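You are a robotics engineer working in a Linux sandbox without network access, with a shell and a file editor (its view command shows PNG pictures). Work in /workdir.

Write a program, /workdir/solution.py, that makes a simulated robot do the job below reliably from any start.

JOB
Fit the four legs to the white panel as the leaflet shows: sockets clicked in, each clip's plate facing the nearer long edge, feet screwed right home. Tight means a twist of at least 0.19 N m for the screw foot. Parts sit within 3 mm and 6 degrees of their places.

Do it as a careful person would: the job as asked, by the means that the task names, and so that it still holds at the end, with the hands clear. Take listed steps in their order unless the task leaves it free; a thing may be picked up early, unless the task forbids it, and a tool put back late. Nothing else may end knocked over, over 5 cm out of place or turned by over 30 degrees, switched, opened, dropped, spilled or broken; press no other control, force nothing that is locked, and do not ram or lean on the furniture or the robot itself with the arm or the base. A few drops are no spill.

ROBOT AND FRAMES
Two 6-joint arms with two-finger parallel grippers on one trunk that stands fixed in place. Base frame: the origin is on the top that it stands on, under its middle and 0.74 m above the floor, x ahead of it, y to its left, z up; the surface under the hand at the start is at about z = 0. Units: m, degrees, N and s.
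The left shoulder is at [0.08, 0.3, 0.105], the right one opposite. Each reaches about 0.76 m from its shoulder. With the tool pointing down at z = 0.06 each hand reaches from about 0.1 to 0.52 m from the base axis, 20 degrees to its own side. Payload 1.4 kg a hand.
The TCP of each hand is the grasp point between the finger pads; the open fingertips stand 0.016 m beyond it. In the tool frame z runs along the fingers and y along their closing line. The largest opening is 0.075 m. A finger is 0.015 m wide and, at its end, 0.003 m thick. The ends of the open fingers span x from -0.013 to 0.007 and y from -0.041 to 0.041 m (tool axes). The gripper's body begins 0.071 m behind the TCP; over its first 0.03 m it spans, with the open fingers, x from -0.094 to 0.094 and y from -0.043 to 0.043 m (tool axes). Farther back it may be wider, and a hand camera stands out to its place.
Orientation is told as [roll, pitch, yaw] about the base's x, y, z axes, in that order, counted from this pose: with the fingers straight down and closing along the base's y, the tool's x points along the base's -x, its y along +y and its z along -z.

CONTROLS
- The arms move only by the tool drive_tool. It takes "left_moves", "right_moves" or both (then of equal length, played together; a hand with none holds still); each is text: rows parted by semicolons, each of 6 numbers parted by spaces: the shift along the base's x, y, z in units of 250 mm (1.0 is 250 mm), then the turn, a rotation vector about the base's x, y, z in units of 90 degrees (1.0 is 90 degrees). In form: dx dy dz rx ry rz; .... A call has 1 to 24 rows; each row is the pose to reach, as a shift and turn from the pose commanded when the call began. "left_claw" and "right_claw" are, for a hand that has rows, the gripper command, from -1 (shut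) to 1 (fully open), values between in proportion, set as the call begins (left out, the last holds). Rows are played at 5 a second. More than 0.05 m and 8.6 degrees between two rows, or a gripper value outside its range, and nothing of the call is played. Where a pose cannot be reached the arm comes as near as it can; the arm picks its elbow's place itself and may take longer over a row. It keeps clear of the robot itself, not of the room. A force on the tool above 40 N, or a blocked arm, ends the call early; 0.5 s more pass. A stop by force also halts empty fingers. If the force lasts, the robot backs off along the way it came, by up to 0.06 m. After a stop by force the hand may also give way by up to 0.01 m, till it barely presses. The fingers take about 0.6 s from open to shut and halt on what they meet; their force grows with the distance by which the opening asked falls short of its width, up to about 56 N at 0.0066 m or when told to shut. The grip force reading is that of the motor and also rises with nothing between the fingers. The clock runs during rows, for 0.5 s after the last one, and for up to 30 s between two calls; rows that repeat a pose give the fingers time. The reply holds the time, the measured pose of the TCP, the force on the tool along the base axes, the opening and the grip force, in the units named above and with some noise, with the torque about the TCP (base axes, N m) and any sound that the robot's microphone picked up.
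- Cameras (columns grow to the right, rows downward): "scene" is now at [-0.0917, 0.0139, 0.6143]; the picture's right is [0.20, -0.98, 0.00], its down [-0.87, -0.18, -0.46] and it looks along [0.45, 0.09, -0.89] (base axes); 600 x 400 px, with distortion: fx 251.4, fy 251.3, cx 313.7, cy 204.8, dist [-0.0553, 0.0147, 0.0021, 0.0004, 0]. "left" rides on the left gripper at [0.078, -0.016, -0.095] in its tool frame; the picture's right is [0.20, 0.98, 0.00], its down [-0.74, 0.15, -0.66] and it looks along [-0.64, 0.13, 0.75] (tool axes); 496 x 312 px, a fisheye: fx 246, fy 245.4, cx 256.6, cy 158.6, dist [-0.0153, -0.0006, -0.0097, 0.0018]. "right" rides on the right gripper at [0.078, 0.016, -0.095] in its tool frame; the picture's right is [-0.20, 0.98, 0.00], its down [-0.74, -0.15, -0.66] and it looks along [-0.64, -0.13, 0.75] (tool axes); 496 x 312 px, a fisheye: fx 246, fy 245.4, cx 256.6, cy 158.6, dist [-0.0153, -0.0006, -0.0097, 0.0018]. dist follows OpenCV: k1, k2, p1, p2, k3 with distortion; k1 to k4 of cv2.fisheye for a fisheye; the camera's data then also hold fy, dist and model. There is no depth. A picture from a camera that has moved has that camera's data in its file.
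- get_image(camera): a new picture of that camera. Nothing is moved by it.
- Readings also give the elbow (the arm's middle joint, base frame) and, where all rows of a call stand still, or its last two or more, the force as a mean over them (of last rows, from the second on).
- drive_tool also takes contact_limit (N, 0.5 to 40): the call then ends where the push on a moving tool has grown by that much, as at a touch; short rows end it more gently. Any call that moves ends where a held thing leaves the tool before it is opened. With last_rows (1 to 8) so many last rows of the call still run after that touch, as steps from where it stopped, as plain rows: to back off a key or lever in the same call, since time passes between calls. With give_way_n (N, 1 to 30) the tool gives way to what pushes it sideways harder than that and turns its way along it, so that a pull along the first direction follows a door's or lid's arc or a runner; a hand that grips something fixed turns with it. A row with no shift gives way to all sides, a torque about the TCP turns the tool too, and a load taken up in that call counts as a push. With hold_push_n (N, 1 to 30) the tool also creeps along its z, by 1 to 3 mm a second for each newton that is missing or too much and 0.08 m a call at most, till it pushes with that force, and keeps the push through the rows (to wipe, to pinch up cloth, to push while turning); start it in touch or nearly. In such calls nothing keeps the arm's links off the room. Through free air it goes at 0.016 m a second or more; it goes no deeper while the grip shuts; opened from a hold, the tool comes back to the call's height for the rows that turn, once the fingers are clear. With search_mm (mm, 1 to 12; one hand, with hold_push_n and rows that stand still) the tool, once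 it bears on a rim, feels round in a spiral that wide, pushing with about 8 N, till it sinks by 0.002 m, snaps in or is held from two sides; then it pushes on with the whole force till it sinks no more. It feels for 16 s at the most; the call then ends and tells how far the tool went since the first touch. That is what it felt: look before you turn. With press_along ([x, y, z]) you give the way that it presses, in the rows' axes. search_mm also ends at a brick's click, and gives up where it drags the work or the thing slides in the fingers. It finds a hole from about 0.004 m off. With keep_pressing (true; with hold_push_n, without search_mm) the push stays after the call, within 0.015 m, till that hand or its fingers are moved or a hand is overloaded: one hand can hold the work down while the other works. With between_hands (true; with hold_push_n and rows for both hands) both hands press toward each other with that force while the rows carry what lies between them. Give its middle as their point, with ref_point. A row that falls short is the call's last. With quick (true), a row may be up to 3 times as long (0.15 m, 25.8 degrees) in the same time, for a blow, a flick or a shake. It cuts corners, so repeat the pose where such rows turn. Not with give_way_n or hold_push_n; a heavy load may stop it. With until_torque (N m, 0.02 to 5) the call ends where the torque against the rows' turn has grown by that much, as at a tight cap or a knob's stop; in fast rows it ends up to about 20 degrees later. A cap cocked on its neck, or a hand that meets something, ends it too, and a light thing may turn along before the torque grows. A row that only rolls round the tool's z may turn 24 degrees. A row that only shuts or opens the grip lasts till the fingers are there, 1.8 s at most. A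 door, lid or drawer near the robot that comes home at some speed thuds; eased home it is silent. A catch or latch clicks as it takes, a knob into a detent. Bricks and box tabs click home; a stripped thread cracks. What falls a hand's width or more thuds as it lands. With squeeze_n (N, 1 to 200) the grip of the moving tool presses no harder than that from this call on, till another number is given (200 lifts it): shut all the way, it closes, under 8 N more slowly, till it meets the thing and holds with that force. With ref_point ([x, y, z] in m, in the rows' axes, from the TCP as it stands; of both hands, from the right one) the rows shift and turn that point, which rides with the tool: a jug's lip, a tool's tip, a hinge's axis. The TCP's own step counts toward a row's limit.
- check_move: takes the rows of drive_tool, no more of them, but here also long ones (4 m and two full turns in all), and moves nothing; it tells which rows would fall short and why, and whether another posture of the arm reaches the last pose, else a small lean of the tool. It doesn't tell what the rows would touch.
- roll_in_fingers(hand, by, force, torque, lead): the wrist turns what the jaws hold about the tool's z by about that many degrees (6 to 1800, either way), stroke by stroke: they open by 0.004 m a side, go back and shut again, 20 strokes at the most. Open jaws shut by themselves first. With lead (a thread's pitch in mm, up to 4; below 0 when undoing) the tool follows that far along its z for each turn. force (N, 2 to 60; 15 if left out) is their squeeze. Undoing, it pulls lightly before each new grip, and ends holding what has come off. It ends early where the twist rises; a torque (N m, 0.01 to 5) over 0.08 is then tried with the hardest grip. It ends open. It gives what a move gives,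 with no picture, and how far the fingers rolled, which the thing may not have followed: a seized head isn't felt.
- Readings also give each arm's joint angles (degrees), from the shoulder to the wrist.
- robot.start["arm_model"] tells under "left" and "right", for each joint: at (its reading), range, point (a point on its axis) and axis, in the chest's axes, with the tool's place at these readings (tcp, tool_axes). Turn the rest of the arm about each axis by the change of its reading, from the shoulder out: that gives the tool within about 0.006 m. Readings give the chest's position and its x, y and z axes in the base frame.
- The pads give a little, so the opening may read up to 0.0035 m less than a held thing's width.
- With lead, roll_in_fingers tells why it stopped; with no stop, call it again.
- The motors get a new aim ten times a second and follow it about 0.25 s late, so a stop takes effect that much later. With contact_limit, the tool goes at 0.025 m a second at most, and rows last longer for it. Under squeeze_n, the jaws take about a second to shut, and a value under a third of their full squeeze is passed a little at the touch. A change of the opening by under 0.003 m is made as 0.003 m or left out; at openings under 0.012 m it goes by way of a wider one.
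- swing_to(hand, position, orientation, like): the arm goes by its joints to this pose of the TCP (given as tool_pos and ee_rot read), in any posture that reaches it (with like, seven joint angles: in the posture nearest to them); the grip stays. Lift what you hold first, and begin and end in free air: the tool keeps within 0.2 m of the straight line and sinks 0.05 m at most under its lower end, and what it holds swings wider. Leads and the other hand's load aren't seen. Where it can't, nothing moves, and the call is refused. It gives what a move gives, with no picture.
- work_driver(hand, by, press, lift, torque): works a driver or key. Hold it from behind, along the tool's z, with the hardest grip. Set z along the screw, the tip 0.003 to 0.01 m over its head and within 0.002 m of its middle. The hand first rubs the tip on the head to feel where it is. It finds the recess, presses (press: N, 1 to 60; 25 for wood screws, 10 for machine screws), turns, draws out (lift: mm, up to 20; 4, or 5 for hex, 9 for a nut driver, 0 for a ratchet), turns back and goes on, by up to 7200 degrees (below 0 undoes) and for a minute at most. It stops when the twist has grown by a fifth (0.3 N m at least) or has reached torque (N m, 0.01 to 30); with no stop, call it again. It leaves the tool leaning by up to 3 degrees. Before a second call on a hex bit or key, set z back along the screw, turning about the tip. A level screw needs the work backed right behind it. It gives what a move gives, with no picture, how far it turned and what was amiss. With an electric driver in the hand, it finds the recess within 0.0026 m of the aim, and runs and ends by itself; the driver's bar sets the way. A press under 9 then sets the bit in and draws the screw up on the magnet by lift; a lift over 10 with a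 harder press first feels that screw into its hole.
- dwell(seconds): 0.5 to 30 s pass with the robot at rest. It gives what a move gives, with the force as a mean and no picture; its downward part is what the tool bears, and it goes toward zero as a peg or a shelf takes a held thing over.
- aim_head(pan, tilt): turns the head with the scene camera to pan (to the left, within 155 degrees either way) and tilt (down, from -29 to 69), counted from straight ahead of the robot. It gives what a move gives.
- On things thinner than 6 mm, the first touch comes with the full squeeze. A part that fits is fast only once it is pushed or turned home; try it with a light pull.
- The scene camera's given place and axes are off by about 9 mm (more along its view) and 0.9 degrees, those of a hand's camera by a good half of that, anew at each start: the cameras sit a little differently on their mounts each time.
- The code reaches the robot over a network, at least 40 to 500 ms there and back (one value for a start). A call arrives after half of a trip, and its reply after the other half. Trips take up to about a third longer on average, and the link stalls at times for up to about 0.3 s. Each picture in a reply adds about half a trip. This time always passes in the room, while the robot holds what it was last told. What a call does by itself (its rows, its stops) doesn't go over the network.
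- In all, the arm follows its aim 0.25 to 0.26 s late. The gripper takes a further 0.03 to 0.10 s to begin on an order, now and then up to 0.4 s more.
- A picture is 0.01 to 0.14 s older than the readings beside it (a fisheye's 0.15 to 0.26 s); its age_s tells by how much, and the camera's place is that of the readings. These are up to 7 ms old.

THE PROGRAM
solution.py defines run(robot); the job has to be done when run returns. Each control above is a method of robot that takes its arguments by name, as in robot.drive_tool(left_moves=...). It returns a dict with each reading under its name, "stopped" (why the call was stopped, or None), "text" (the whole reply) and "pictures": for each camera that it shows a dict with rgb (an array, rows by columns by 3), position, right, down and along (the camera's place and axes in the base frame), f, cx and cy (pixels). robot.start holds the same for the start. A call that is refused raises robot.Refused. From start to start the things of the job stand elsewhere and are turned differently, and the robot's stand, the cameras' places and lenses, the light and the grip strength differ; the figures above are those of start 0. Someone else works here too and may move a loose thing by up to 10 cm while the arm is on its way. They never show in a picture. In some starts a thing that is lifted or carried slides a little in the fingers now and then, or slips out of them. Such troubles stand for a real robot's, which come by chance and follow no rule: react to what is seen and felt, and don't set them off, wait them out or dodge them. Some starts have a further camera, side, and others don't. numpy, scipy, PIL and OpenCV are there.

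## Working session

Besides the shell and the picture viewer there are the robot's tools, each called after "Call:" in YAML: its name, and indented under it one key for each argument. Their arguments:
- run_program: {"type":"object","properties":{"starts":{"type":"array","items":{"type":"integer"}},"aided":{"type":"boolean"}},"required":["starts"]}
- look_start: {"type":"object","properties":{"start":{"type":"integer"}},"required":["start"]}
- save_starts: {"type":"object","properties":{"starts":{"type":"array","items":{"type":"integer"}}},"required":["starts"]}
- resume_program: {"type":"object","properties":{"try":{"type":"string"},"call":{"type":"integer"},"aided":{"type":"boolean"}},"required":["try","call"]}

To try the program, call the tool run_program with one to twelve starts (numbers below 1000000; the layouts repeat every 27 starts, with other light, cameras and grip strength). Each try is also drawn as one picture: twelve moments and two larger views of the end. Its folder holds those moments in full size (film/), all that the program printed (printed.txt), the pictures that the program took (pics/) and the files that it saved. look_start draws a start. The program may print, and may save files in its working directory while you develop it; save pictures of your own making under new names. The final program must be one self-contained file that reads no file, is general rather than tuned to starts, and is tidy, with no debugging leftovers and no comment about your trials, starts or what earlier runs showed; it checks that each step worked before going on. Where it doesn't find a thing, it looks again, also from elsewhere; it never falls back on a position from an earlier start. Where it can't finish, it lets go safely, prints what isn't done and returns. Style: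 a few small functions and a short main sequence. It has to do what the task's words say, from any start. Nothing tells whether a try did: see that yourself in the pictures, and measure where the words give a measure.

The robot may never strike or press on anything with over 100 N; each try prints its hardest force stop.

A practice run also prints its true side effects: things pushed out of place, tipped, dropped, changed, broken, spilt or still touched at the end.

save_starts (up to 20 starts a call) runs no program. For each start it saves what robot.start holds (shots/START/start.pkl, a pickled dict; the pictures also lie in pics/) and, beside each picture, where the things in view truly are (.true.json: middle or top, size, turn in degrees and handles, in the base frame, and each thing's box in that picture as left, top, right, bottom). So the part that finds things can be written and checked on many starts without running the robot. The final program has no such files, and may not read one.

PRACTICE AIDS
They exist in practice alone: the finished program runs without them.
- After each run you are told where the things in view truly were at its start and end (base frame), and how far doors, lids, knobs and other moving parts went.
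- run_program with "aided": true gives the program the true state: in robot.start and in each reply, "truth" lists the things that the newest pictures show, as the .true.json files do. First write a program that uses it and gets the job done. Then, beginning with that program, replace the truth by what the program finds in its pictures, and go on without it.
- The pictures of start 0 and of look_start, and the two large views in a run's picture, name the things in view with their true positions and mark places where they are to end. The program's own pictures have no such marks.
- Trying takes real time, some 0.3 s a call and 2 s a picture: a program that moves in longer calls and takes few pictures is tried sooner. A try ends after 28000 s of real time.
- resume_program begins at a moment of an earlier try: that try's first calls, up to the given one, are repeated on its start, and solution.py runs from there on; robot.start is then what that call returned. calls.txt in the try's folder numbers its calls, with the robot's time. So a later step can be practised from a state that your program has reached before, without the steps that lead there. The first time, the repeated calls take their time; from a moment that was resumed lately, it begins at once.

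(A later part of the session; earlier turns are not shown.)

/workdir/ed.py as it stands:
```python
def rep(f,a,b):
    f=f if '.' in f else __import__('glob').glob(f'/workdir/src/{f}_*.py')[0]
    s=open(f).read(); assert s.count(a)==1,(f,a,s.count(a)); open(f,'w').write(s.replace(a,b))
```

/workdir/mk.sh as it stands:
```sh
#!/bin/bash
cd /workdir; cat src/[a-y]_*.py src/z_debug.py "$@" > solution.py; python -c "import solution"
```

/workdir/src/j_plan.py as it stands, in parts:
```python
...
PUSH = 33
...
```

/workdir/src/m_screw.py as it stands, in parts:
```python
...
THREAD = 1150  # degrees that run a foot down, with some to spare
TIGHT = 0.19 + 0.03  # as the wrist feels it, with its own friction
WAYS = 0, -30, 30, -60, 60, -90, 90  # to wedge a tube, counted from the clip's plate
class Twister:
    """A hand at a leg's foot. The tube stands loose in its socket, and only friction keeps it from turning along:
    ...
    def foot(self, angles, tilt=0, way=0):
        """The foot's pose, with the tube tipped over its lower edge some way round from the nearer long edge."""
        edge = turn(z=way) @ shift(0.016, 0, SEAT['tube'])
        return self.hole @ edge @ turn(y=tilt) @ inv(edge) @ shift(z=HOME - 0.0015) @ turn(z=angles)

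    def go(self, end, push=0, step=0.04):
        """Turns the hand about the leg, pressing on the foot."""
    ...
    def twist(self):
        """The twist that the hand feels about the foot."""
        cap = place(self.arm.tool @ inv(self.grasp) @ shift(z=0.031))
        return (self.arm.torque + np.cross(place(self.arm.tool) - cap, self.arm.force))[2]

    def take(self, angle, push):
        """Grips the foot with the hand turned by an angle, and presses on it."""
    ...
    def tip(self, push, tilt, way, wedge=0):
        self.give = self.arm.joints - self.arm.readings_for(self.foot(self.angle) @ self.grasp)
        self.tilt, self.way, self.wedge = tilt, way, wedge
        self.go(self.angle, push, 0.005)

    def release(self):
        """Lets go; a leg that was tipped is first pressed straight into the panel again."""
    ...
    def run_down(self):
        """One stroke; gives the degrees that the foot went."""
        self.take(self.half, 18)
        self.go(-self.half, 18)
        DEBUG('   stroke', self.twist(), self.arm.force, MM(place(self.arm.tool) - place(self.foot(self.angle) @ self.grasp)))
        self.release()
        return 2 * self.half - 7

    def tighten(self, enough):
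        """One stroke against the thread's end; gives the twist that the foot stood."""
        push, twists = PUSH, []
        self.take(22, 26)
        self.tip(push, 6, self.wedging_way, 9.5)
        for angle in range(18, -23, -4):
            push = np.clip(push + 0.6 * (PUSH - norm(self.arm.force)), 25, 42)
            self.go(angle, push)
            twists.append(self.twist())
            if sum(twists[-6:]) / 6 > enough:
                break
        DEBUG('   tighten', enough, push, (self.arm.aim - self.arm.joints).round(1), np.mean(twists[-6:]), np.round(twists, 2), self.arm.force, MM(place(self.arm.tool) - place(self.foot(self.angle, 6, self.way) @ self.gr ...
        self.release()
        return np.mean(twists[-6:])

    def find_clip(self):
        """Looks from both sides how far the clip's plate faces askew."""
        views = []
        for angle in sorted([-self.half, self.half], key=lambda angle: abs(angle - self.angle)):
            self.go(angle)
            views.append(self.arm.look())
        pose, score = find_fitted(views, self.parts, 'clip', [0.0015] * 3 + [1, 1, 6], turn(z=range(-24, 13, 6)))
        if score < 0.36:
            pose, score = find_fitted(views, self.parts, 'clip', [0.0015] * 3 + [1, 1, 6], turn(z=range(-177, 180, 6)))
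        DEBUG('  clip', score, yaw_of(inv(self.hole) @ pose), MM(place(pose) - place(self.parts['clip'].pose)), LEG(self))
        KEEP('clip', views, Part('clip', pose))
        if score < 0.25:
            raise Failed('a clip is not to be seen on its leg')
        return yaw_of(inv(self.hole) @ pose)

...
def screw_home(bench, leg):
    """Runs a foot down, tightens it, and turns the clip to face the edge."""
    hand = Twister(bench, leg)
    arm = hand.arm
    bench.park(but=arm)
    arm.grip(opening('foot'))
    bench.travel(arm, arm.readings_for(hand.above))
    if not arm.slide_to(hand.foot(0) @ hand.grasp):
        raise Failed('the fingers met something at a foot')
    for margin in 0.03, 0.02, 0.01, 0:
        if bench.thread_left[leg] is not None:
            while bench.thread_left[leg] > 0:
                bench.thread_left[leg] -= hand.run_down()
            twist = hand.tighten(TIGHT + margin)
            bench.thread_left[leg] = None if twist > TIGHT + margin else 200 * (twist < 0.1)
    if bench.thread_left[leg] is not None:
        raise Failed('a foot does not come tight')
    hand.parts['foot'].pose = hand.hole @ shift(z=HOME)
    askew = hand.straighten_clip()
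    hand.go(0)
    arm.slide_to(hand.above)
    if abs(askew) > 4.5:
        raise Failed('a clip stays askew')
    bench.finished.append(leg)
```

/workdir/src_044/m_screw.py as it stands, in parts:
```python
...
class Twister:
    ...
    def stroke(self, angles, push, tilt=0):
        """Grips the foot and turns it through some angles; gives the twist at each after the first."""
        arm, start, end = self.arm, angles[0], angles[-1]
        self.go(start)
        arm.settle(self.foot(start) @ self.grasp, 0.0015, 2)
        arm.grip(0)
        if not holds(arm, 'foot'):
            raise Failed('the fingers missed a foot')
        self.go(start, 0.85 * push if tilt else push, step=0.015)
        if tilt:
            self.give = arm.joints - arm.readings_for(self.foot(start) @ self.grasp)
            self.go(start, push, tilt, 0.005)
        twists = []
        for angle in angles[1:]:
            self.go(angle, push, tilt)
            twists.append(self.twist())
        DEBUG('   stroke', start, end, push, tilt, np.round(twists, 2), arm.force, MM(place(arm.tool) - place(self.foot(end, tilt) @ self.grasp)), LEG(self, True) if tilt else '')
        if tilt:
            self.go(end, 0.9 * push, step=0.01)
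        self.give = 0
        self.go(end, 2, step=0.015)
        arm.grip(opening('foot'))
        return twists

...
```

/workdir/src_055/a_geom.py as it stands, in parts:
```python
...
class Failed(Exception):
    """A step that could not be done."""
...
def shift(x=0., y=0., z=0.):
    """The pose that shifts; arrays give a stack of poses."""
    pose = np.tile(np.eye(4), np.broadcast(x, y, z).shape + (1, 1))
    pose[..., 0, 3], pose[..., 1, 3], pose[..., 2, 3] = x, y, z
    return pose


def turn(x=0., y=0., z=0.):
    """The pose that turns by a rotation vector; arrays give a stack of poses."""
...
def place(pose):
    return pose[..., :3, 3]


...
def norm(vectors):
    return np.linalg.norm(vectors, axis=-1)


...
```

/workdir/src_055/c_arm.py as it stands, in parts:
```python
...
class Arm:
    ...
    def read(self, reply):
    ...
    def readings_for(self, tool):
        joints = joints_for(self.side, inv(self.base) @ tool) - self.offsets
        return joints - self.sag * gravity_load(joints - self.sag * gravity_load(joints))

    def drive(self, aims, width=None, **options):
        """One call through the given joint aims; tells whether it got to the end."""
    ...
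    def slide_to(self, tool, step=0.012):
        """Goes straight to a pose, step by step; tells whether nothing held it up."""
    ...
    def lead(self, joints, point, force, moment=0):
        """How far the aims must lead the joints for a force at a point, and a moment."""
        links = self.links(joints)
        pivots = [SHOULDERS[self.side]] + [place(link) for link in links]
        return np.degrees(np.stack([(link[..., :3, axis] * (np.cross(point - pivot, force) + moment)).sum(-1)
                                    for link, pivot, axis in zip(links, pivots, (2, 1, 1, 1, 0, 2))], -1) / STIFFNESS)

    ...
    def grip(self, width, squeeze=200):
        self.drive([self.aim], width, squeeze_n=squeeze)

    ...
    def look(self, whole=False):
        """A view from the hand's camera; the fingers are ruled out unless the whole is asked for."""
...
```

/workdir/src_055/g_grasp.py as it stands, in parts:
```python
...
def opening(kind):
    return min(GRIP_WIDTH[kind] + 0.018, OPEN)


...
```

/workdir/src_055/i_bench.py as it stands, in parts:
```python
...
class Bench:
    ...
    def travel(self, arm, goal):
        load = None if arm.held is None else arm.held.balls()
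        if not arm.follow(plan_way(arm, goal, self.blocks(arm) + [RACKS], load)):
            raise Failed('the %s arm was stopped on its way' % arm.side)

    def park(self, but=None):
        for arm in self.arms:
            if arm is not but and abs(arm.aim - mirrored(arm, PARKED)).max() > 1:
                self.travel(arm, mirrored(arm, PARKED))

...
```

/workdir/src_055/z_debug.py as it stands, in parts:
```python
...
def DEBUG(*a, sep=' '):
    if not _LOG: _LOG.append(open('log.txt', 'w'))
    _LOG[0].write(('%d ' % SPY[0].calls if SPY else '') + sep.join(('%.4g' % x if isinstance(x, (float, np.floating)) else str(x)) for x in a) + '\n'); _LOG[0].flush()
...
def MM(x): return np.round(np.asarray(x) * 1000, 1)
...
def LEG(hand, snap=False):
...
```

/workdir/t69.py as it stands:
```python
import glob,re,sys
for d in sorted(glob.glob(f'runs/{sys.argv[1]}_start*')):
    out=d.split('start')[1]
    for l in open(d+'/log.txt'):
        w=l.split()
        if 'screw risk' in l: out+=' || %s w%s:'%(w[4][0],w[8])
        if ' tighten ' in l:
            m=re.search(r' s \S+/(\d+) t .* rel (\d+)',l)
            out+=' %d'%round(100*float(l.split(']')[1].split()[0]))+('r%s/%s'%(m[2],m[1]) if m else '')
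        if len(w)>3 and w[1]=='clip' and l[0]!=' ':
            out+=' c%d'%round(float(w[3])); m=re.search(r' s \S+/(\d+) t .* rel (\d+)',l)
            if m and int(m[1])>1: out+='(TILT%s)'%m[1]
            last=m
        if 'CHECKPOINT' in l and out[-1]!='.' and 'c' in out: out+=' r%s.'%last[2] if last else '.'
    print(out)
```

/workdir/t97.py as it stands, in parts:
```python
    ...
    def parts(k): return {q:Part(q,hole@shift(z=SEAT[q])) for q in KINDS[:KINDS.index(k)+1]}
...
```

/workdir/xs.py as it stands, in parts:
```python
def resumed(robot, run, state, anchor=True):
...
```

```bash
cd /workdir; cat x19.py | head -60; cat > x28.py <<'E'
def sweep(hand, a, b, push, tag, pics=False, n=4):
    out = []
    for angle in np.arange(a, b + 0.1 * np.sign(b - a), n * np.sign(b - a))[1:]:
        hand.go(angle, push); out.append(hand.twist())
        if pics: DEBUG('     step', angle, out[-1], hand.arm.force, LEG(hand, True))
    DEBUG(tag, np.mean(out[3:]), np.std(out[3:]) / len(out[3:]) ** .5, LEG(hand, True))

@guarded
def run(robot):
    import os
    here = int(os.getcwd().split('_start')[-1].split('_')[0])
    bench = resumed(robot, '055', {371: 929, 375: 881, 374: 971, 358: 1121}[here])
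    leg = [leg for leg, parts in enumerate(bench.legs) if 'foot' in parts and leg not in bench.finished][0]
    hand = Twister(bench, leg); arm = hand.arm
    bench.park(but=arm); arm.grip(opening('foot')); bench.travel(arm, arm.readings_for(hand.above)); arm.slide_to(hand.foot(0) @ hand.grasp)
    arm.look()
    hand.go(40)
    for _ in range(2):
        sweep(hand, 40, -40, 0, 'open cw'); sweep(hand, -40, 40, 0, 'open ccw')
    for k in range(11):
        hand.take(60, 18)
        if k in (1, 2): 
            sweep(hand, 60, -60, 18 if k == 1 else 33, 'run cw %d' % k); sweep(hand, -60, 60, 18 if k == 1 else 33, 'run ccw %d' % k); hand.go(-60, 18)
        else: sweep(hand, 60, -60, 18, 'run', k >= 9, 4 if k < 9 else 6)
        hand.release()
    for k in range(4):
        hand.take(22, 26); push = PUSH
        hand.tip(push, 6, hand.wedging_way, 9.5)
        DEBUG('tipped', LEG(hand, True))
        tw = []
        for angle in range(18, -23, -4):
            push = np.clip(push + 0.6 * (PUSH - norm(arm.force)), 25, 42)
            hand.go(angle, push); tw.append(hand.twist())
            DEBUG('     step', angle, tw[-1], arm.force, LEG(hand, True))
        hand.release()
E
./mk.sh xs.py x28.py
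```

```text
def bias(arm):
    out = []
    q = arm.aim.copy()
    for s in 1, -1:
        arm.follow([q - s * 3]); arm.follow([q], 0.01); out.append(arm.aim - arm.joints)
    DEBUG('bias', np.mean(out, 0).round(2), 'half', ((out[0] - out[1]) / 2).round(2), MM(place(tool_at(arm.side, arm.aim)) - place(tool_at(arm.side, arm.aim - np.mean(out, 0)))), q.round())
@guarded
def run(robot):
    print(robot.start['text'][:900])
    bench = resumed(robot, '038', 310, False)
    arm = bench.arms[0]; arm.joints = None; arm.read(robot.start, True)
    arm.drive([arm.aim]); DEBUG(arm.aim - arm.joints, arm.force)
    arm.grip(0.06); DEBUG(arm.aim - arm.joints, arm.force)
    arm.follow([joints_for('left', shift(z=0.08) @ tool_at('left', arm.aim))])
    bias(arm)
    r = arm.reply
    arm.read(arm.robot.swing_to(hand=arm.side, position=list(r[arm.side + '_tool_pos']), orientation=list(r[arm.side + '_ee_rot'])), anew=True)
    print(arm.reply['text'][:600]); DEBUG('swung', MM(np.subtract(arm.reply['left_tool_pos'], r['left_tool_pos'])))
    bias(arm)
    arm.follow([np.array([20, 0, 90, 70, 0, 0])]); bias(arm)
    other = bench.arms[1]; other.follow([np.array([-20, 0, 90, 70, 0, 0])]); bias(other)
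```

Call:
resume_program:
  try: "055_start371"
  call: 929
  aided: true

```text
start 371: the program ran to its end; ended at 1982 s after 709 calls; force stops 0; side effects: none; picture: runs/057_start371/film.png
truly, at the start (base frame, m): leg tube middle [0.216, 0.331, 0.048], turned -8.0 degrees; plinth clip middle [0.259, -0.095, 0.035], turned -90.0 degrees; leg tube middle [0.411, 0.411, 0.048], turned 6.0 degrees; plinth clip middle [0.259, -0.17, 0.035], turned -90.0 degrees; leg tube middle [0.335, 0.713, 0.048], turned 110.0 degrees; plinth clip middle [0.259, -0.245, 0.035], turned -90.0 degrees; leg tube middle [0.411, 0.645, 0.048], turned -113.0 degrees; plinth clip middle [0.321, -0.307, 0.035], turned 180.0 degrees; leg socket middle [0.307, 0.351, 0.033], turned 130.0 degrees; screw foot middle [0.371, -0.016, 0.019], turned 99.0 degrees; leg socket middle [0.171, 0.469, 0.02], turned -106.0 degrees; screw foot middle [0.223, -0.388, 0.019], turned -67.0 degrees; leg socket middle [0.17, 0.579, 0.02], turned 116.0 degrees; screw foot middle [0.429, -0.342, 0.019], turned 52.0 degrees; leg socket middle [0.232, 0.682, 0.021], turned -176.0 degrees; screw foot middle [0.151, -0.107, 0.019], turned -12.0 degrees
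truly, at the end (base frame, m): leg tube middle [0.265, 0.25, 0.071], turned -59.0 degrees; plinth clip middle [0.26, 0.249, 0.055], turned -83.0 degrees; leg tube middle [0.265, 0.05, 0.07], turned -121.0 degrees; plinth clip middle [0.259, 0.052, 0.055], turned -112.0 degrees; leg tube middle [0.405, 0.251, 0.071], turned 39.0 degrees; plinth clip middle [0.411, 0.252, 0.055], turned 98.0 degrees; leg tube middle [0.405, 0.05, 0.071], turned 177.0 degrees; plinth clip middle [0.412, 0.051, 0.055], turned 98.0 degrees; leg socket middle [0.265, 0.25, 0.026], turned 147.0 degrees; screw foot middle [0.371, -0.016, 0.019], turned 99.0 degrees; leg socket middle [0.405, 0.25, 0.026], turned 162.0 degrees; screw foot middle [0.223, -0.388, 0.019], turned -67.0 degrees; leg socket middle [0.265, 0.05, 0.026], turned -33.0 degrees; screw foot middle [0.429, -0.342, 0.019], turned 52.0 degrees; leg socket middle [0.405, 0.05, 0.026], turned 34.0 degrees; screw foot middle [0.265, 0.05, 0.114], turned -37.0 degrees
```

```bash
cd /workdir; ls runs | tail -3; cut -c1-130 runs/057_start371/log.txt | grep -v "pressed" | awk '{ $1=""; print }' | head -120
```

```text
055_start377
056_start353
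057_start371
 screw risk 1.399 left half 60 way 0 lean 5 [-50. 16. 82. 75. -3. -18.]
 open cw 0.02635 0.003398 c 6/0 f 17/0 s -6/0 t -66/0 z 0.123 rel 83
 open ccw -0.02092 0.005085 c 6/0 f 17/0 s -6/0 t -66/0 z 0.123 rel 83
 open cw 0.01606 0.005321 c 6/0 f 17/0 s -6/0 t -66/0 z 0.123 rel 83
 open ccw -0.02257 0.005662 c 6/0 f 17/0 s -6/0 t -66/0 z 0.123 rel 83
 run 0.04785 0.004341 c 6/0 f -102/1 s -6/0 t -85/1 z 0.122 rel 343
 run cw 1 0.05229 0.005179 c 6/0 f 138/1 s -7/0 t -108/1 z 0.121 rel 246
 run ccw 1 -0.04001 0.004076 c 7/0 f -105/0 s -6/0 t -80/0 z 0.122 rel 335
 run cw 2 0.0507 0.003901 c 6/0 f 18/0 s -7/0 t -105/0 z 0.120 rel 123
 run ccw 2 -0.04412 0.005712 c 6/0 f 135/0 s -6/0 t -77/0 z 0.121 rel 212
 run 0.04088 0.004295 c 6/0 f -102/0 s -6/0 t -103/0 z 0.119 rel 1
 run 0.04546 0.006098 c 6/0 f 137/1 s -7/0 t -126/1 z 0.118 rel 263
 run 0.04266 0.004019 c 5/0 f 18/0 s -7/0 t -146/0 z 0.118 rel 164
 run 0.048 0.0043 c 5/0 f -102/1 s -8/0 t -166/1 z 0.117 rel 64
 run 0.04665 0.004367 c 5/0 f 139/1 s -8/0 t 173/1 z 0.116 rel 326
 run 0.04551 0.005409 c 4/0 f 19/0 s -8/0 t 152/0 z 0.115 rel 227
 step 54 0.02038 [-1.2 0.3 15.6] c 4/0 f 13/1 s -8/0 t 151/1 z 0.115 rel 222
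 step 48 0.08872 [ 0.9 -1.7 18. ] c 4/0 f 7/1 s -8/0 t 150/1 z 0.115 rel 217
 step 42 0.02987 [-0.5 -0.2 16. ] c 4/0 f 1/1 s -8/0 t 149/1 z 0.115 rel 212
 step 36 0.03021 [-0.4 0.3 15.5] c 4/0 f -5/1 s -8/0 t 148/1 z 0.115 rel 207
 step 30 0.03958 [-0.6 -0.5 15.5] c 4/0 f -11/1 s -8/0 t 148/1 z 0.115 rel 201
 step 24 0.09986 [-1.2 0.1 14.6] c 4/0 f -17/1 s -8/0 t 147/1 z 0.115 rel 196
 step 18 0.03055 [ 0.3 0.7 15.8] c 4/0 f -23/1 s -8/0 t 146/1 z 0.115 rel 191
 step 12 0.07941 [ 0.7 -1.2 17.2] c 4/0 f -29/1 s -8/0 t 145/1 z 0.115 rel 186
 step 6 -0.0006032 [-0.8 -0.5 14.8] c 4/0 f -35/1 s -8/0 t 145/1 z 0.115 rel 180
 step 0 0.06976 [-1.5 0.6 15. ] c 4/0 f -41/1 s -8/0 t 144/1 z 0.115 rel 175
 step -6 0.07015 [-1.4 1.5 14.4] c 4/0 f -47/1 s -9/0 t 143/1 z 0.115 rel 170
 step -12 0.07034 [ 0.8 -0.1 16.3] c 4/0 f -53/1 s -9/0 t 142/1 z 0.115 rel 165
 step -18 0.03965 [-0.6 -0.1 14.9] c 4/0 f -59/1 s -9/0 t 142/1 z 0.115 rel 159
 step -24 0.03968 [-0.5 -0.1 14.3] c 4/0 f -65/1 s -9/0 t 141/1 z 0.115 rel 154
 step -30 0.05923 [-1.2 -0.2 15.6] c 4/0 f -71/1 s -9/0 t 140/1 z 0.114 rel 149
 step -36 0.07947 [-0.7 -0.3 14.7] c 4/0 f -77/1 s -9/0 t 139/1 z 0.114 rel 144
 step -42 0.06012 [ 0.1 0.2 14.1] c 4/0 f -83/1 s -9/0 t 139/1 z 0.114 rel 138
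 step -48 0.03951 [-0.9 0.6 15. ] c 4/0 f -89/1 s -9/0 t 138/1 z 0.114 rel 133
 step -54 0.06956 [-0.6 -0.2 16.4] c 4/0 f -95/1 s -9/0 t 137/1 z 0.114 rel 128
 step -60 0.08055 [ 0.9 -0.9 16. ] c 4/0 f -101/1 s -9/0 t 136/1 z 0.114 rel 123
 run 0.0563 0.005889 c 4/0 f -101/1 s -9/0 t 136/1 z 0.114 rel 123
 step 54 0.01956 [-0.2 -0.7 15.8] c 4/0 f -107/0 s -9/0 t 135/0 z 0.114 rel 118
 step 48 0.03008 [-0.9 -0.1 15.5] c 4/0 f -113/0 s -9/0 t 135/0 z 0.114 rel 112
 step 42 0.1 [-1.5 -0.1 16.1] c 4/0 f -119/0 s -9/0 t 133/0 z 0.114 rel 108
 step 36 0.05104 [-0.9 1.3 14.7] c 4/0 f -125/0 s -9/0 t 129/0 z 0.114 rel 106
 step 30 0.02044 [-1.1 0.6 15.4] c 4/0 f -130/0 s -9/0 t 123/0 z 0.114 rel 107
 step 24 0.06006 [-0.9 0.2 15.6] c 4/0 f -136/0 s -9/0 t 117/0 z 0.114 rel 107
 step 18 0.06952 [-0.7 -0.5 16.1] c 4/0 f -142/0 s -9/0 t 111/0 z 0.114 rel 107
 step 12 0.06001 [-0.8 0.3 16. ] c 4/0 f -148/0 s -9/0 t 105/0 z 0.114 rel 107
 step 6 0.0499 [-0.1 -0.1 17. ] c 4/0 f -154/0 s -9/0 t 100/0 z 0.114 rel 106
 step 0 0.04948 [-1.1 -0.2 15.1] c 4/0 f -160/0 s -9/0 t 94/0 z 0.114 rel 106
 step -6 0.1095 [ 0. -0.7 16.4] c 4/0 f -167/0 s -9/0 t 87/0 z 0.114 rel 106
 step -12 0.06914 [-0.6 -0.9 16.4] c 4/0 f -173/0 s -9/0 t 81/0 z 0.114 rel 106
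 step -18 0.05922 [-0.2 -1.2 15.9] c 4/0 f -179/0 s -9/0 t 75/0 z 0.114 rel 106
 step -24 0.04943 [-1.4 0.5 14.8] c 4/0 f 176/0 s -9/0 t 69/0 z 0.114 rel 107
 step -30 0.0501 [-1.1 1.7 16.4] c 4/0 f 169/0 s -9/0 t 63/0 z 0.114 rel 106
 step -36 0.1501 [ 0.3 -0.2 17.5] c 4/0 f 163/0 s -9/0 t 57/0 z 0.114 rel 106
 step -42 0.06984 [-0.7 0.8 15.6] c 4/0 f 158/0 s -9/0 t 52/0 z 0.114 rel 106
 step -48 0.1096 [-0.1 -1.4 18.1] c 4/0 f 151/0 s -9/0 t 45/0 z 0.114 rel 106
 step -54 0.03916 [-0.8 -1.5 16.1] c 4/0 f 145/0 s -9/0 t 39/0 z 0.114 rel 106
 step -60 0.1099 [-0.1 -0.5 15.8] c 4/0 f 140/0 s -9/0 t 34/0 z 0.114 rel 106
 run 0.0692 0.007636 c 4/0 f 139/0 s -9/0 t 34/0 z 0.114 rel 105
 tipped c 4/6 f 138/6 s -9/1 t 33/6 z 0.115 rel 105
 step 18 0.09155 [ 5. 0.3 29. ] c 4/6 f 136/7 s -9/1 t 32/7 z 0.115 rel 104
 step 14 0.1029 [ 7.2 -0.7 32.7] c 3/6 f 132/7 s -10/1 t 30/7 z 0.115 rel 102
 step 10 0.1422 [ 5.8 0.4 31.3] c 3/6 f 128/7 s -10/1 t 28/7 z 0.115 rel 100
 step 6 0.1528 [ 6.6 0.1 30.4] c 3/6 f 124/7 s -10/1 t 26/7 z 0.115 rel 98
 step 2 0.2137 [ 7.4 0.2 32.7] c 2/6 f 120/7 s -10/1 t 23/7 z 0.115 rel 97
 step -2 0.144 [ 6.6 -1.7 31.4] c 2/6 f 116/7 s -11/1 t 21/7 z 0.115 rel 95
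 step -6 0.1343 [ 6.7 -0.7 31.9] c 1/6 f 112/7 s -11/1 t 18/7 z 0.115 rel 94
 step -10 0.154 [ 6.2 0.1 33.9] c 1/6 f 109/7 s -12/1 t 16/7 z 0.115 rel 93
 step -14 0.1636 [ 5.8 1.1 30.4] c 1/6 f 105/7 s -12/2 t 13/7 z 0.115 rel 92
 step -18 0.1946 [ 6.2 -0.1 32.1] c -0/6 f 101/7 s -13/2 t 10/7 z 0.115 rel 91
 step -22 0.1857 [ 7.2 0. 32.6] c -0/6 f 97/7 s -13/2 t 7/7 z 0.115 rel 90
 tipped c -0/5 f 94/6 s -13/1 t 4/6 z 0.115 rel 90
 step 18 0.1035 [ 7.3 1. 29.4] c -1/5 f 92/6 s -14/1 t 2/6 z 0.115 rel 90
 step 14 0.1733 [ 6.2 -0.6 30. ] c -2/5 f 89/6 s -14/1 t -1/6 z 0.115 rel 90
 step 10 0.2339 [ 6.8 0. 32. ] c -3/6 f 85/7 s -15/1 t -5/7 z 0.115 rel 90
 step 6 0.2638 [ 5.9 -1.4 31.6] c -3/6 f 81/7 s -15/1 t -8/7 z 0.115 rel 89
 step 2 0.2046 [ 6.2 -1.5 32.1] c -4/6 f 77/7 s -16/1 t -12/7 z 0.115 rel 89
 step -2 0.174 [ 5.3 0. 32. ] c -4/6 f 73/7 s -17/1 t -15/7 z 0.115 rel 88
 step -6 0.1745 [ 5.7 -0.5 32.4] c -5/6 f 69/7 s -17/1 t -18/7 z 0.115 rel 87
 step -10 0.1849 [ 6.4 0.9 31.9] c -5/6 f 65/7 s -18/2 t -22/7 z 0.115 rel 87
 step -14 0.2154 [ 6.3 -0.4 31.9] c -6/6 f 61/7 s -18/2 t -25/7 z 0.115 rel 86
 step -18 0.166 [ 6.5 -0.7 32.4] c -7/5 f 57/7 s -19/2 t -28/7 z 0.115 rel 85
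 step -22 0.2358 [ 6. -0.4 33.6] c -7/6 f 53/7 s -19/2 t -32/7 z 0.115 rel 85
 tipped c -8/5 f 51/6 s -19/1 t -34/6 z 0.115 rel 85
 step 18 0.1329 [ 5.9 -0.4 27.9] c -8/6 f 49/6 s -20/1 t -36/6 z 0.115 rel 85
 step 14 0.1832 [ 6.2 -0.2 31. ] c -9/6 f 45/6 s -20/1 t -40/6 z 0.115 rel 85
 step 10 0.2335 [ 5.9 -0.4 30.7] c -9/6 f 41/6 s -21/1 t -43/6 z 0.115 rel 84
 step 6 0.1541 [ 6.4 0.1 32.4] c -10/5 f 37/6 s -21/1 t -46/6 z 0.115 rel 83
 step 2 0.1841 [ 6. 0.1 32.9] c -10/5 f 33/7 s -22/1 t -51/7 z 0.115 rel 84
 step -2 0.1955 [ 7. -1.2 32.6] c -12/5 f 29/7 s -22/1 t -55/7 z 0.115 rel 84
 step -6 0.1935 [ 4.6 -0.4 31.3] c -12/5 f 25/7 s -23/1 t -58/7 z 0.115 rel 83
 step -10 0.2045 [ 5.9 0.2 32.7] c -13/5 f 21/7 s -24/1 t -62/7 z 0.115 rel 83
 step -14 0.2752 [ 7. 1.1 33. ] c -13/5 f 17/7 s -24/1 t -66/7 z 0.115 rel 83
 step -18 0.236 [ 7.2 -0.3 32.8] c -14/5 f 13/7 s -25/1 t -70/7 z 0.115 rel 83
 step -22 0.2547 [ 5.5 0.5 32. ] c -15/5 f 9/7 s -26/1 t -74/7 z 0.115 rel 83
 tipped c -16/5 f 6/6 s -26/1 t -77/6 z 0.114 rel 83
 step 18 0.1317 [ 6. 0.2 28.4] c -16/5 f 4/6 s -26/1 t -79/6 z 0.115 rel 83
 step 14 0.1722 [ 6.7 -0.3 30.7] c -17/5 f 1/7 s -27/1 t -82/7 z 0.115 rel 83
 step 10 0.272 [ 6.4 1. 32.2] c -18/6 f -3/7 s -27/1 t -86/7 z 0.115 rel 83
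 step 6 0.1926 [ 5.9 -0.4 31.1] c -19/5 f -7/7 s -28/1 t -90/7 z 0.115 rel 83
 step 2 0.2129 [ 6.3 -0.1 32.9] c -19/6 f -11/7 s -29/1 t -94/7 z 0.115 rel 83
 step -2 0.2129 [ 6. 1.1 32.8] c -20/5 f -15/7 s -29/1 t -98/7 z 0.115 rel 83
 step -6 0.1631 [ 5.6 0.5 31.5] c -20/6 f -19/7 s -30/1 t -102/7 z 0.115 rel 83
 step -10 0.1937 [ 6.1 -0.6 32.1] c -21/5 f -23/7 s -30/1 t -106/7 z 0.115 rel 83
 step -14 0.2136 [ 6.1 0.6 32.4] c -22/5 f -27/7 s -31/1 t -110/7 z 0.115 rel 83
 step -18 0.2641 [ 6. 0.1 32. ] c -22/5 f -31/7 s -32/1 t -114/7 z 0.115 rel 83
 step -22 0.2742 [ 5.7 -0.4 33.1] c -23/5 f -35/7 s -33/1 t -118/7 z 0.115 rel 83
```

```bash
cd /workdir; grep -l "right_moves" x*.py t*.py old* -r 2>/dev/null | head; cat > x29.py <<'E'
def stroke(hand, a, b, push, per, tilt=6, wedge=9.5):
    arm = hand.arm
    hand.take(a, 26); hand.tip(push, tilt, hand.wedging_way, wedge)
    hand.go(a - 3, push)
    before = LEG(hand, True)
    feet = hand.foot(np.linspace(hand.angle, b, 1 + int(np.ceil(abs(b - hand.angle) / per)))[1:], hand.tilt, hand.way)
    joints, caps, hand.angle = arm.readings_for(feet @ hand.grasp), place(feet @ shift(z=0.031)), b
    force, moment = [[hand.wedge, 0, -push], [0, 0.02 * hand.wedge, 0]] @ (hand.hole @ turn(z=hand.way))[:3, :3].T
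    aims = joints + hand.give + arm.lead(joints, caps, force, moment)
    ok = arm.drive(aims, **({'quick': True} if per > 8 else {}))
    DEBUG('stroke per', per, ok, hand.twist(), arm.force, before, '->', LEG(hand, True))
    hand.release()
    DEBUG('     after', LEG(hand, True))

@guarded
def run(robot):
    import os
    here = int(os.getcwd().split('_start')[-1].split('_')[0])
    bench = resumed(robot, '055', {371: 929, 375: 881, 374: 971, 358: 1121}[here])
    leg = [leg for leg, parts in enumerate(bench.legs) if 'foot' in parts and leg not in bench.finished][0]
    hand = Twister(bench, leg); arm = hand.arm
    bench.park(but=arm); arm.grip(opening('foot')); bench.travel(arm, arm.readings_for(hand.above)); arm.slide_to(hand.foot(0) @ hand.grasp)
    arm.look()
    for k in range(11):
        hand.run_down(); DEBUG(LEG(hand, True))
    for per in 2, 2, 7, 7, 14, 14, 22, 22:
        stroke(hand, 25, -22, 37, per)
E
./mk.sh xs.py x29.py
```

```text
(no output)
```

Call:
resume_program:
  try: "055_start371"
  call: 929
  aided: true

```text
start 371: the program ran to its end; ended at 1555 s after 204 calls; force stops 0; side effects: none; picture: runs/058_start371/film.png
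truly, at the start (base frame, m): leg tube middle [0.216, 0.331, 0.048], turned -8.0 degrees; plinth clip middle [0.259, -0.095, 0.035], turned -90.0 degrees; leg tube middle [0.411, 0.411, 0.048], turned 6.0 degrees; plinth clip middle [0.259, -0.17, 0.035], turned -90.0 degrees; leg tube middle [0.335, 0.713, 0.048], turned 110.0 degrees; plinth clip middle [0.259, -0.245, 0.035], turned -90.0 degrees; leg tube middle [0.411, 0.645, 0.048], turned -113.0 degrees; plinth clip middle [0.321, -0.307, 0.035], turned 180.0 degrees; leg socket middle [0.307, 0.351, 0.033], turned 130.0 degrees; screw foot middle [0.371, -0.016, 0.019], turned 99.0 degrees; leg socket middle [0.171, 0.469, 0.02], turned -106.0 degrees; screw foot middle [0.223, -0.388, 0.019], turned -67.0 degrees; leg socket middle [0.17, 0.579, 0.02], turned 116.0 degrees; screw foot middle [0.429, -0.342, 0.019], turned 52.0 degrees; leg socket middle [0.232, 0.682, 0.021], turned -176.0 degrees; screw foot middle [0.151, -0.107, 0.019], turned -12.0 degrees
truly, at the end (base frame, m): leg tube middle [0.265, 0.25, 0.071], turned -59.0 degrees; plinth clip middle [0.26, 0.249, 0.055], turned -83.0 degrees; leg tube middle [0.265, 0.05, 0.07], turned 37.0 degrees; plinth clip middle [0.259, 0.052, 0.055], turned -111.0 degrees; leg tube middle [0.405, 0.251, 0.071], turned 39.0 degrees; plinth clip middle [0.411, 0.252, 0.055], turned 98.0 degrees; leg tube middle [0.405, 0.05, 0.071], turned 177.0 degrees; plinth clip middle [0.412, 0.051, 0.055], turned 98.0 degrees; leg socket middle [0.265, 0.25, 0.026], turned 147.0 degrees; screw foot middle [0.371, -0.016, 0.019], turned 99.0 degrees; leg socket middle [0.405, 0.25, 0.026], turned 162.0 degrees; screw foot middle [0.223, -0.388, 0.019], turned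 -67.0 degrees; leg socket middle [0.265, 0.05, 0.026], turned -32.0 degrees; screw foot middle [0.429, -0.342, 0.019], turned 52.0 degrees; leg socket middle [0.405, 0.05, 0.026], turned 34.0 degrees; screw foot middle [0.265, 0.05, 0.114], turned 120.0 degrees
```

```bash
cd /workdir; cut -c1-190 runs/058_start371/log.txt | grep -v "pressed\|   stroke" | tail -24
```

```text
970 c 7/0 f -100/0 s -6/0 t -91/0 z 0.120 rel 351
979 c 7/0 f 138/0 s -6/0 t -102/0 z 0.119 rel 240
987 c 7/0 f 19/0 s -6/0 t -108/0 z 0.118 rel 127
996 c 7/0 f -101/0 s -7/0 t -114/0 z 0.117 rel 13
1004 c 7/0 f 140/0 s -7/0 t -120/0 z 0.116 rel 260
1012 c 6/0 f 20/0 s -7/0 t -127/0 z 0.115 rel 147
1021 c 6/0 f -100/0 s -7/0 t 154/0 z 0.114 rel 106
1029 c 6/0 f 140/0 s -7/0 t 35/0 z 0.114 rel 105
1038 stroke per 2 True 0.2247 [ 6.3  0.6 32.1] c 6/6 f 139/6 s -7/1 t 34/6 z 0.115 rel 105 -> c 2/5 f 95/7 s -11/1 t 12/7 z 0.115 rel 83
1042      after c 1/0 f 93/0 s -12/0 t 9/0 z 0.114 rel 84
1051 stroke per 2 True 0.2947 [ 6.1 -0.7 31.2] c 1/4 f 92/6 s -12/1 t 8/6 z 0.114 rel 84 -> c -6/3 f 50/6 s -18/1 t -33/6 z 0.115 rel 83
1055      after c -7/0 f 46/0 s -18/0 t -37/0 z 0.114 rel 83
1064 stroke per 7 True 0.276 [ 6.8 -0.2 32. ] c -6/6 f 43/6 s -19/1 t -40/6 z 0.114 rel 83 -> c -10/3 f 0/6 s -21/1 t -83/6 z 0.115 rel 83
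1068      after c -10/0 f -3/0 s -22/0 t -86/0 z 0.114 rel 83
1077 stroke per 7 True 0.3146 [ 6.   0.1 30.5] c -11/4 f -4/6 s -22/1 t -88/6 z 0.114 rel 84 -> c -14/3 f -47/6 s -24/1 t -130/6 z 0.115 rel 83
1081      after c -13/0 f -50/0 s -24/0 t -133/0 z 0.114 rel 83
1090 stroke per 14 True 0.3056 [ 6.5 -0.6 29.8] c -13/5 f -52/5 s -25/1 t -135/6 z 0.114 rel 83 -> c -17/1 f -95/5 s -26/1 t -178/5 z 0.114 rel 83
1094      after c -16/0 f -97/0 s -26/0 t 179/0 z 0.114 rel 84
1103 stroke per 14 True 0.2436 [ 5.3  0.3 31.7] c -16/5 f -99/6 s -27/1 t 178/6 z 0.114 rel 83 -> c -19/2 f -142/6 s -28/1 t 135/6 z 0.115 rel 83
1107      after c -18/0 f -145/0 s -28/0 t 132/0 z 0.114 rel 83
1116 stroke per 22 True 0.3251 [ 7.  -0.3 31.6] c -19/4 f -146/6 s -29/1 t 131/6 z 0.114 rel 83 -> c -21/2 f 171/6 s -30/1 t 88/6 z 0.114 rel 83
1120      after c -20/0 f 168/0 s -30/0 t 85/0 z 0.114 rel 83
1129 stroke per 22 True 0.3644 [ 6.1  0.8 33. ] c -21/4 f 166/6 s -30/1 t 83/6 z 0.114 rel 83 -> c -23/2 f 123/6 s -31/1 t 40/6 z 0.115 rel 83
1133      after c -22/0 f 120/0 s -32/0 t 37/0 z 0.114 rel 83
```

```bash
cd /workdir; python - <<'E'
from ed import rep
s=open('src/m_screw.py').read()
a=s.index('    def tighten(self, enough):'); b=s.index('    def find_clip(self):')
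s=s[:a]+'''    def tighten(self):
        """One stroke against the thread's end, in long steps, as the tube would creep along with short ones.
        Gives the twist that the foot stood."""
        push, twists = PUSH, []
        self.take(22, 26)
        before = LEG(self, True)  # DEBUG
        self.tip(push, 6, self.wedging_way, 9.5)
        for angle in 20, 17, 4, -9, -22:
            push = np.clip(push + 0.6 * (PUSH - norm(self.arm.force)), 25, 42)
            self.go(angle, push)
            twists.append(self.twist())
        DEBUG('   tighten', before[-3:], push, (self.arm.aim - self.arm.joints).round(1), np.mean(twists[-3:]), np.round(twists, 2), self.arm.force, MM(place(self.arm.tool) - place(self.foot(self.angle, 6, self.way) @ self.grasp)), LEG(self, True))
        self.release()
        return np.mean(twists[-3:])

'''+s[b:]
a=s.index('    for margin in 0.03'); b=s.index("    hand.parts['foot'].pose")
s=s[:a]+'''    twists = []
    while bench.thread_left[leg] is not None:
        if len(twists) == 6:
            raise Failed('a foot does not come tight')
        while bench.thread_left[leg] > 0:
            bench.thread_left[leg] -= hand.run_down()
        twists.append(hand.tighten())
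        bench.thread_left[leg] = None if sum(twist > TIGHT for twist in twists) == 2 else 200 * (twists[-1] < 0.1)
'''+s[b:]
s=s.replace('TIGHT = 0.19 + 0.03 ','TIGHT = 0.19 + 0.04 ')
open('src/m_screw.py','w').write(s)
rep('t69.py',"""            out+=' %d'%round(100*float(l.split(']')[1].split()[0]))+""","""            if out[-1]==':': out+=' [%s]'%l.split('tighten')[1][:4].strip(' l')
            out+=' %d'%round(100*float(l.split(']')[1].split()[0]))+""")
E
./mk.sh; grep -n "TIGHT" src/m_screw.py
```

```text
5:TIGHT = 0.19 + 0.04  # as the wrist feels it, with its own friction
156:        bench.thread_left[leg] = None if sum(twist > TIGHT for twist in twists) == 2 else 200 * (twists[-1] < 0.1)
```

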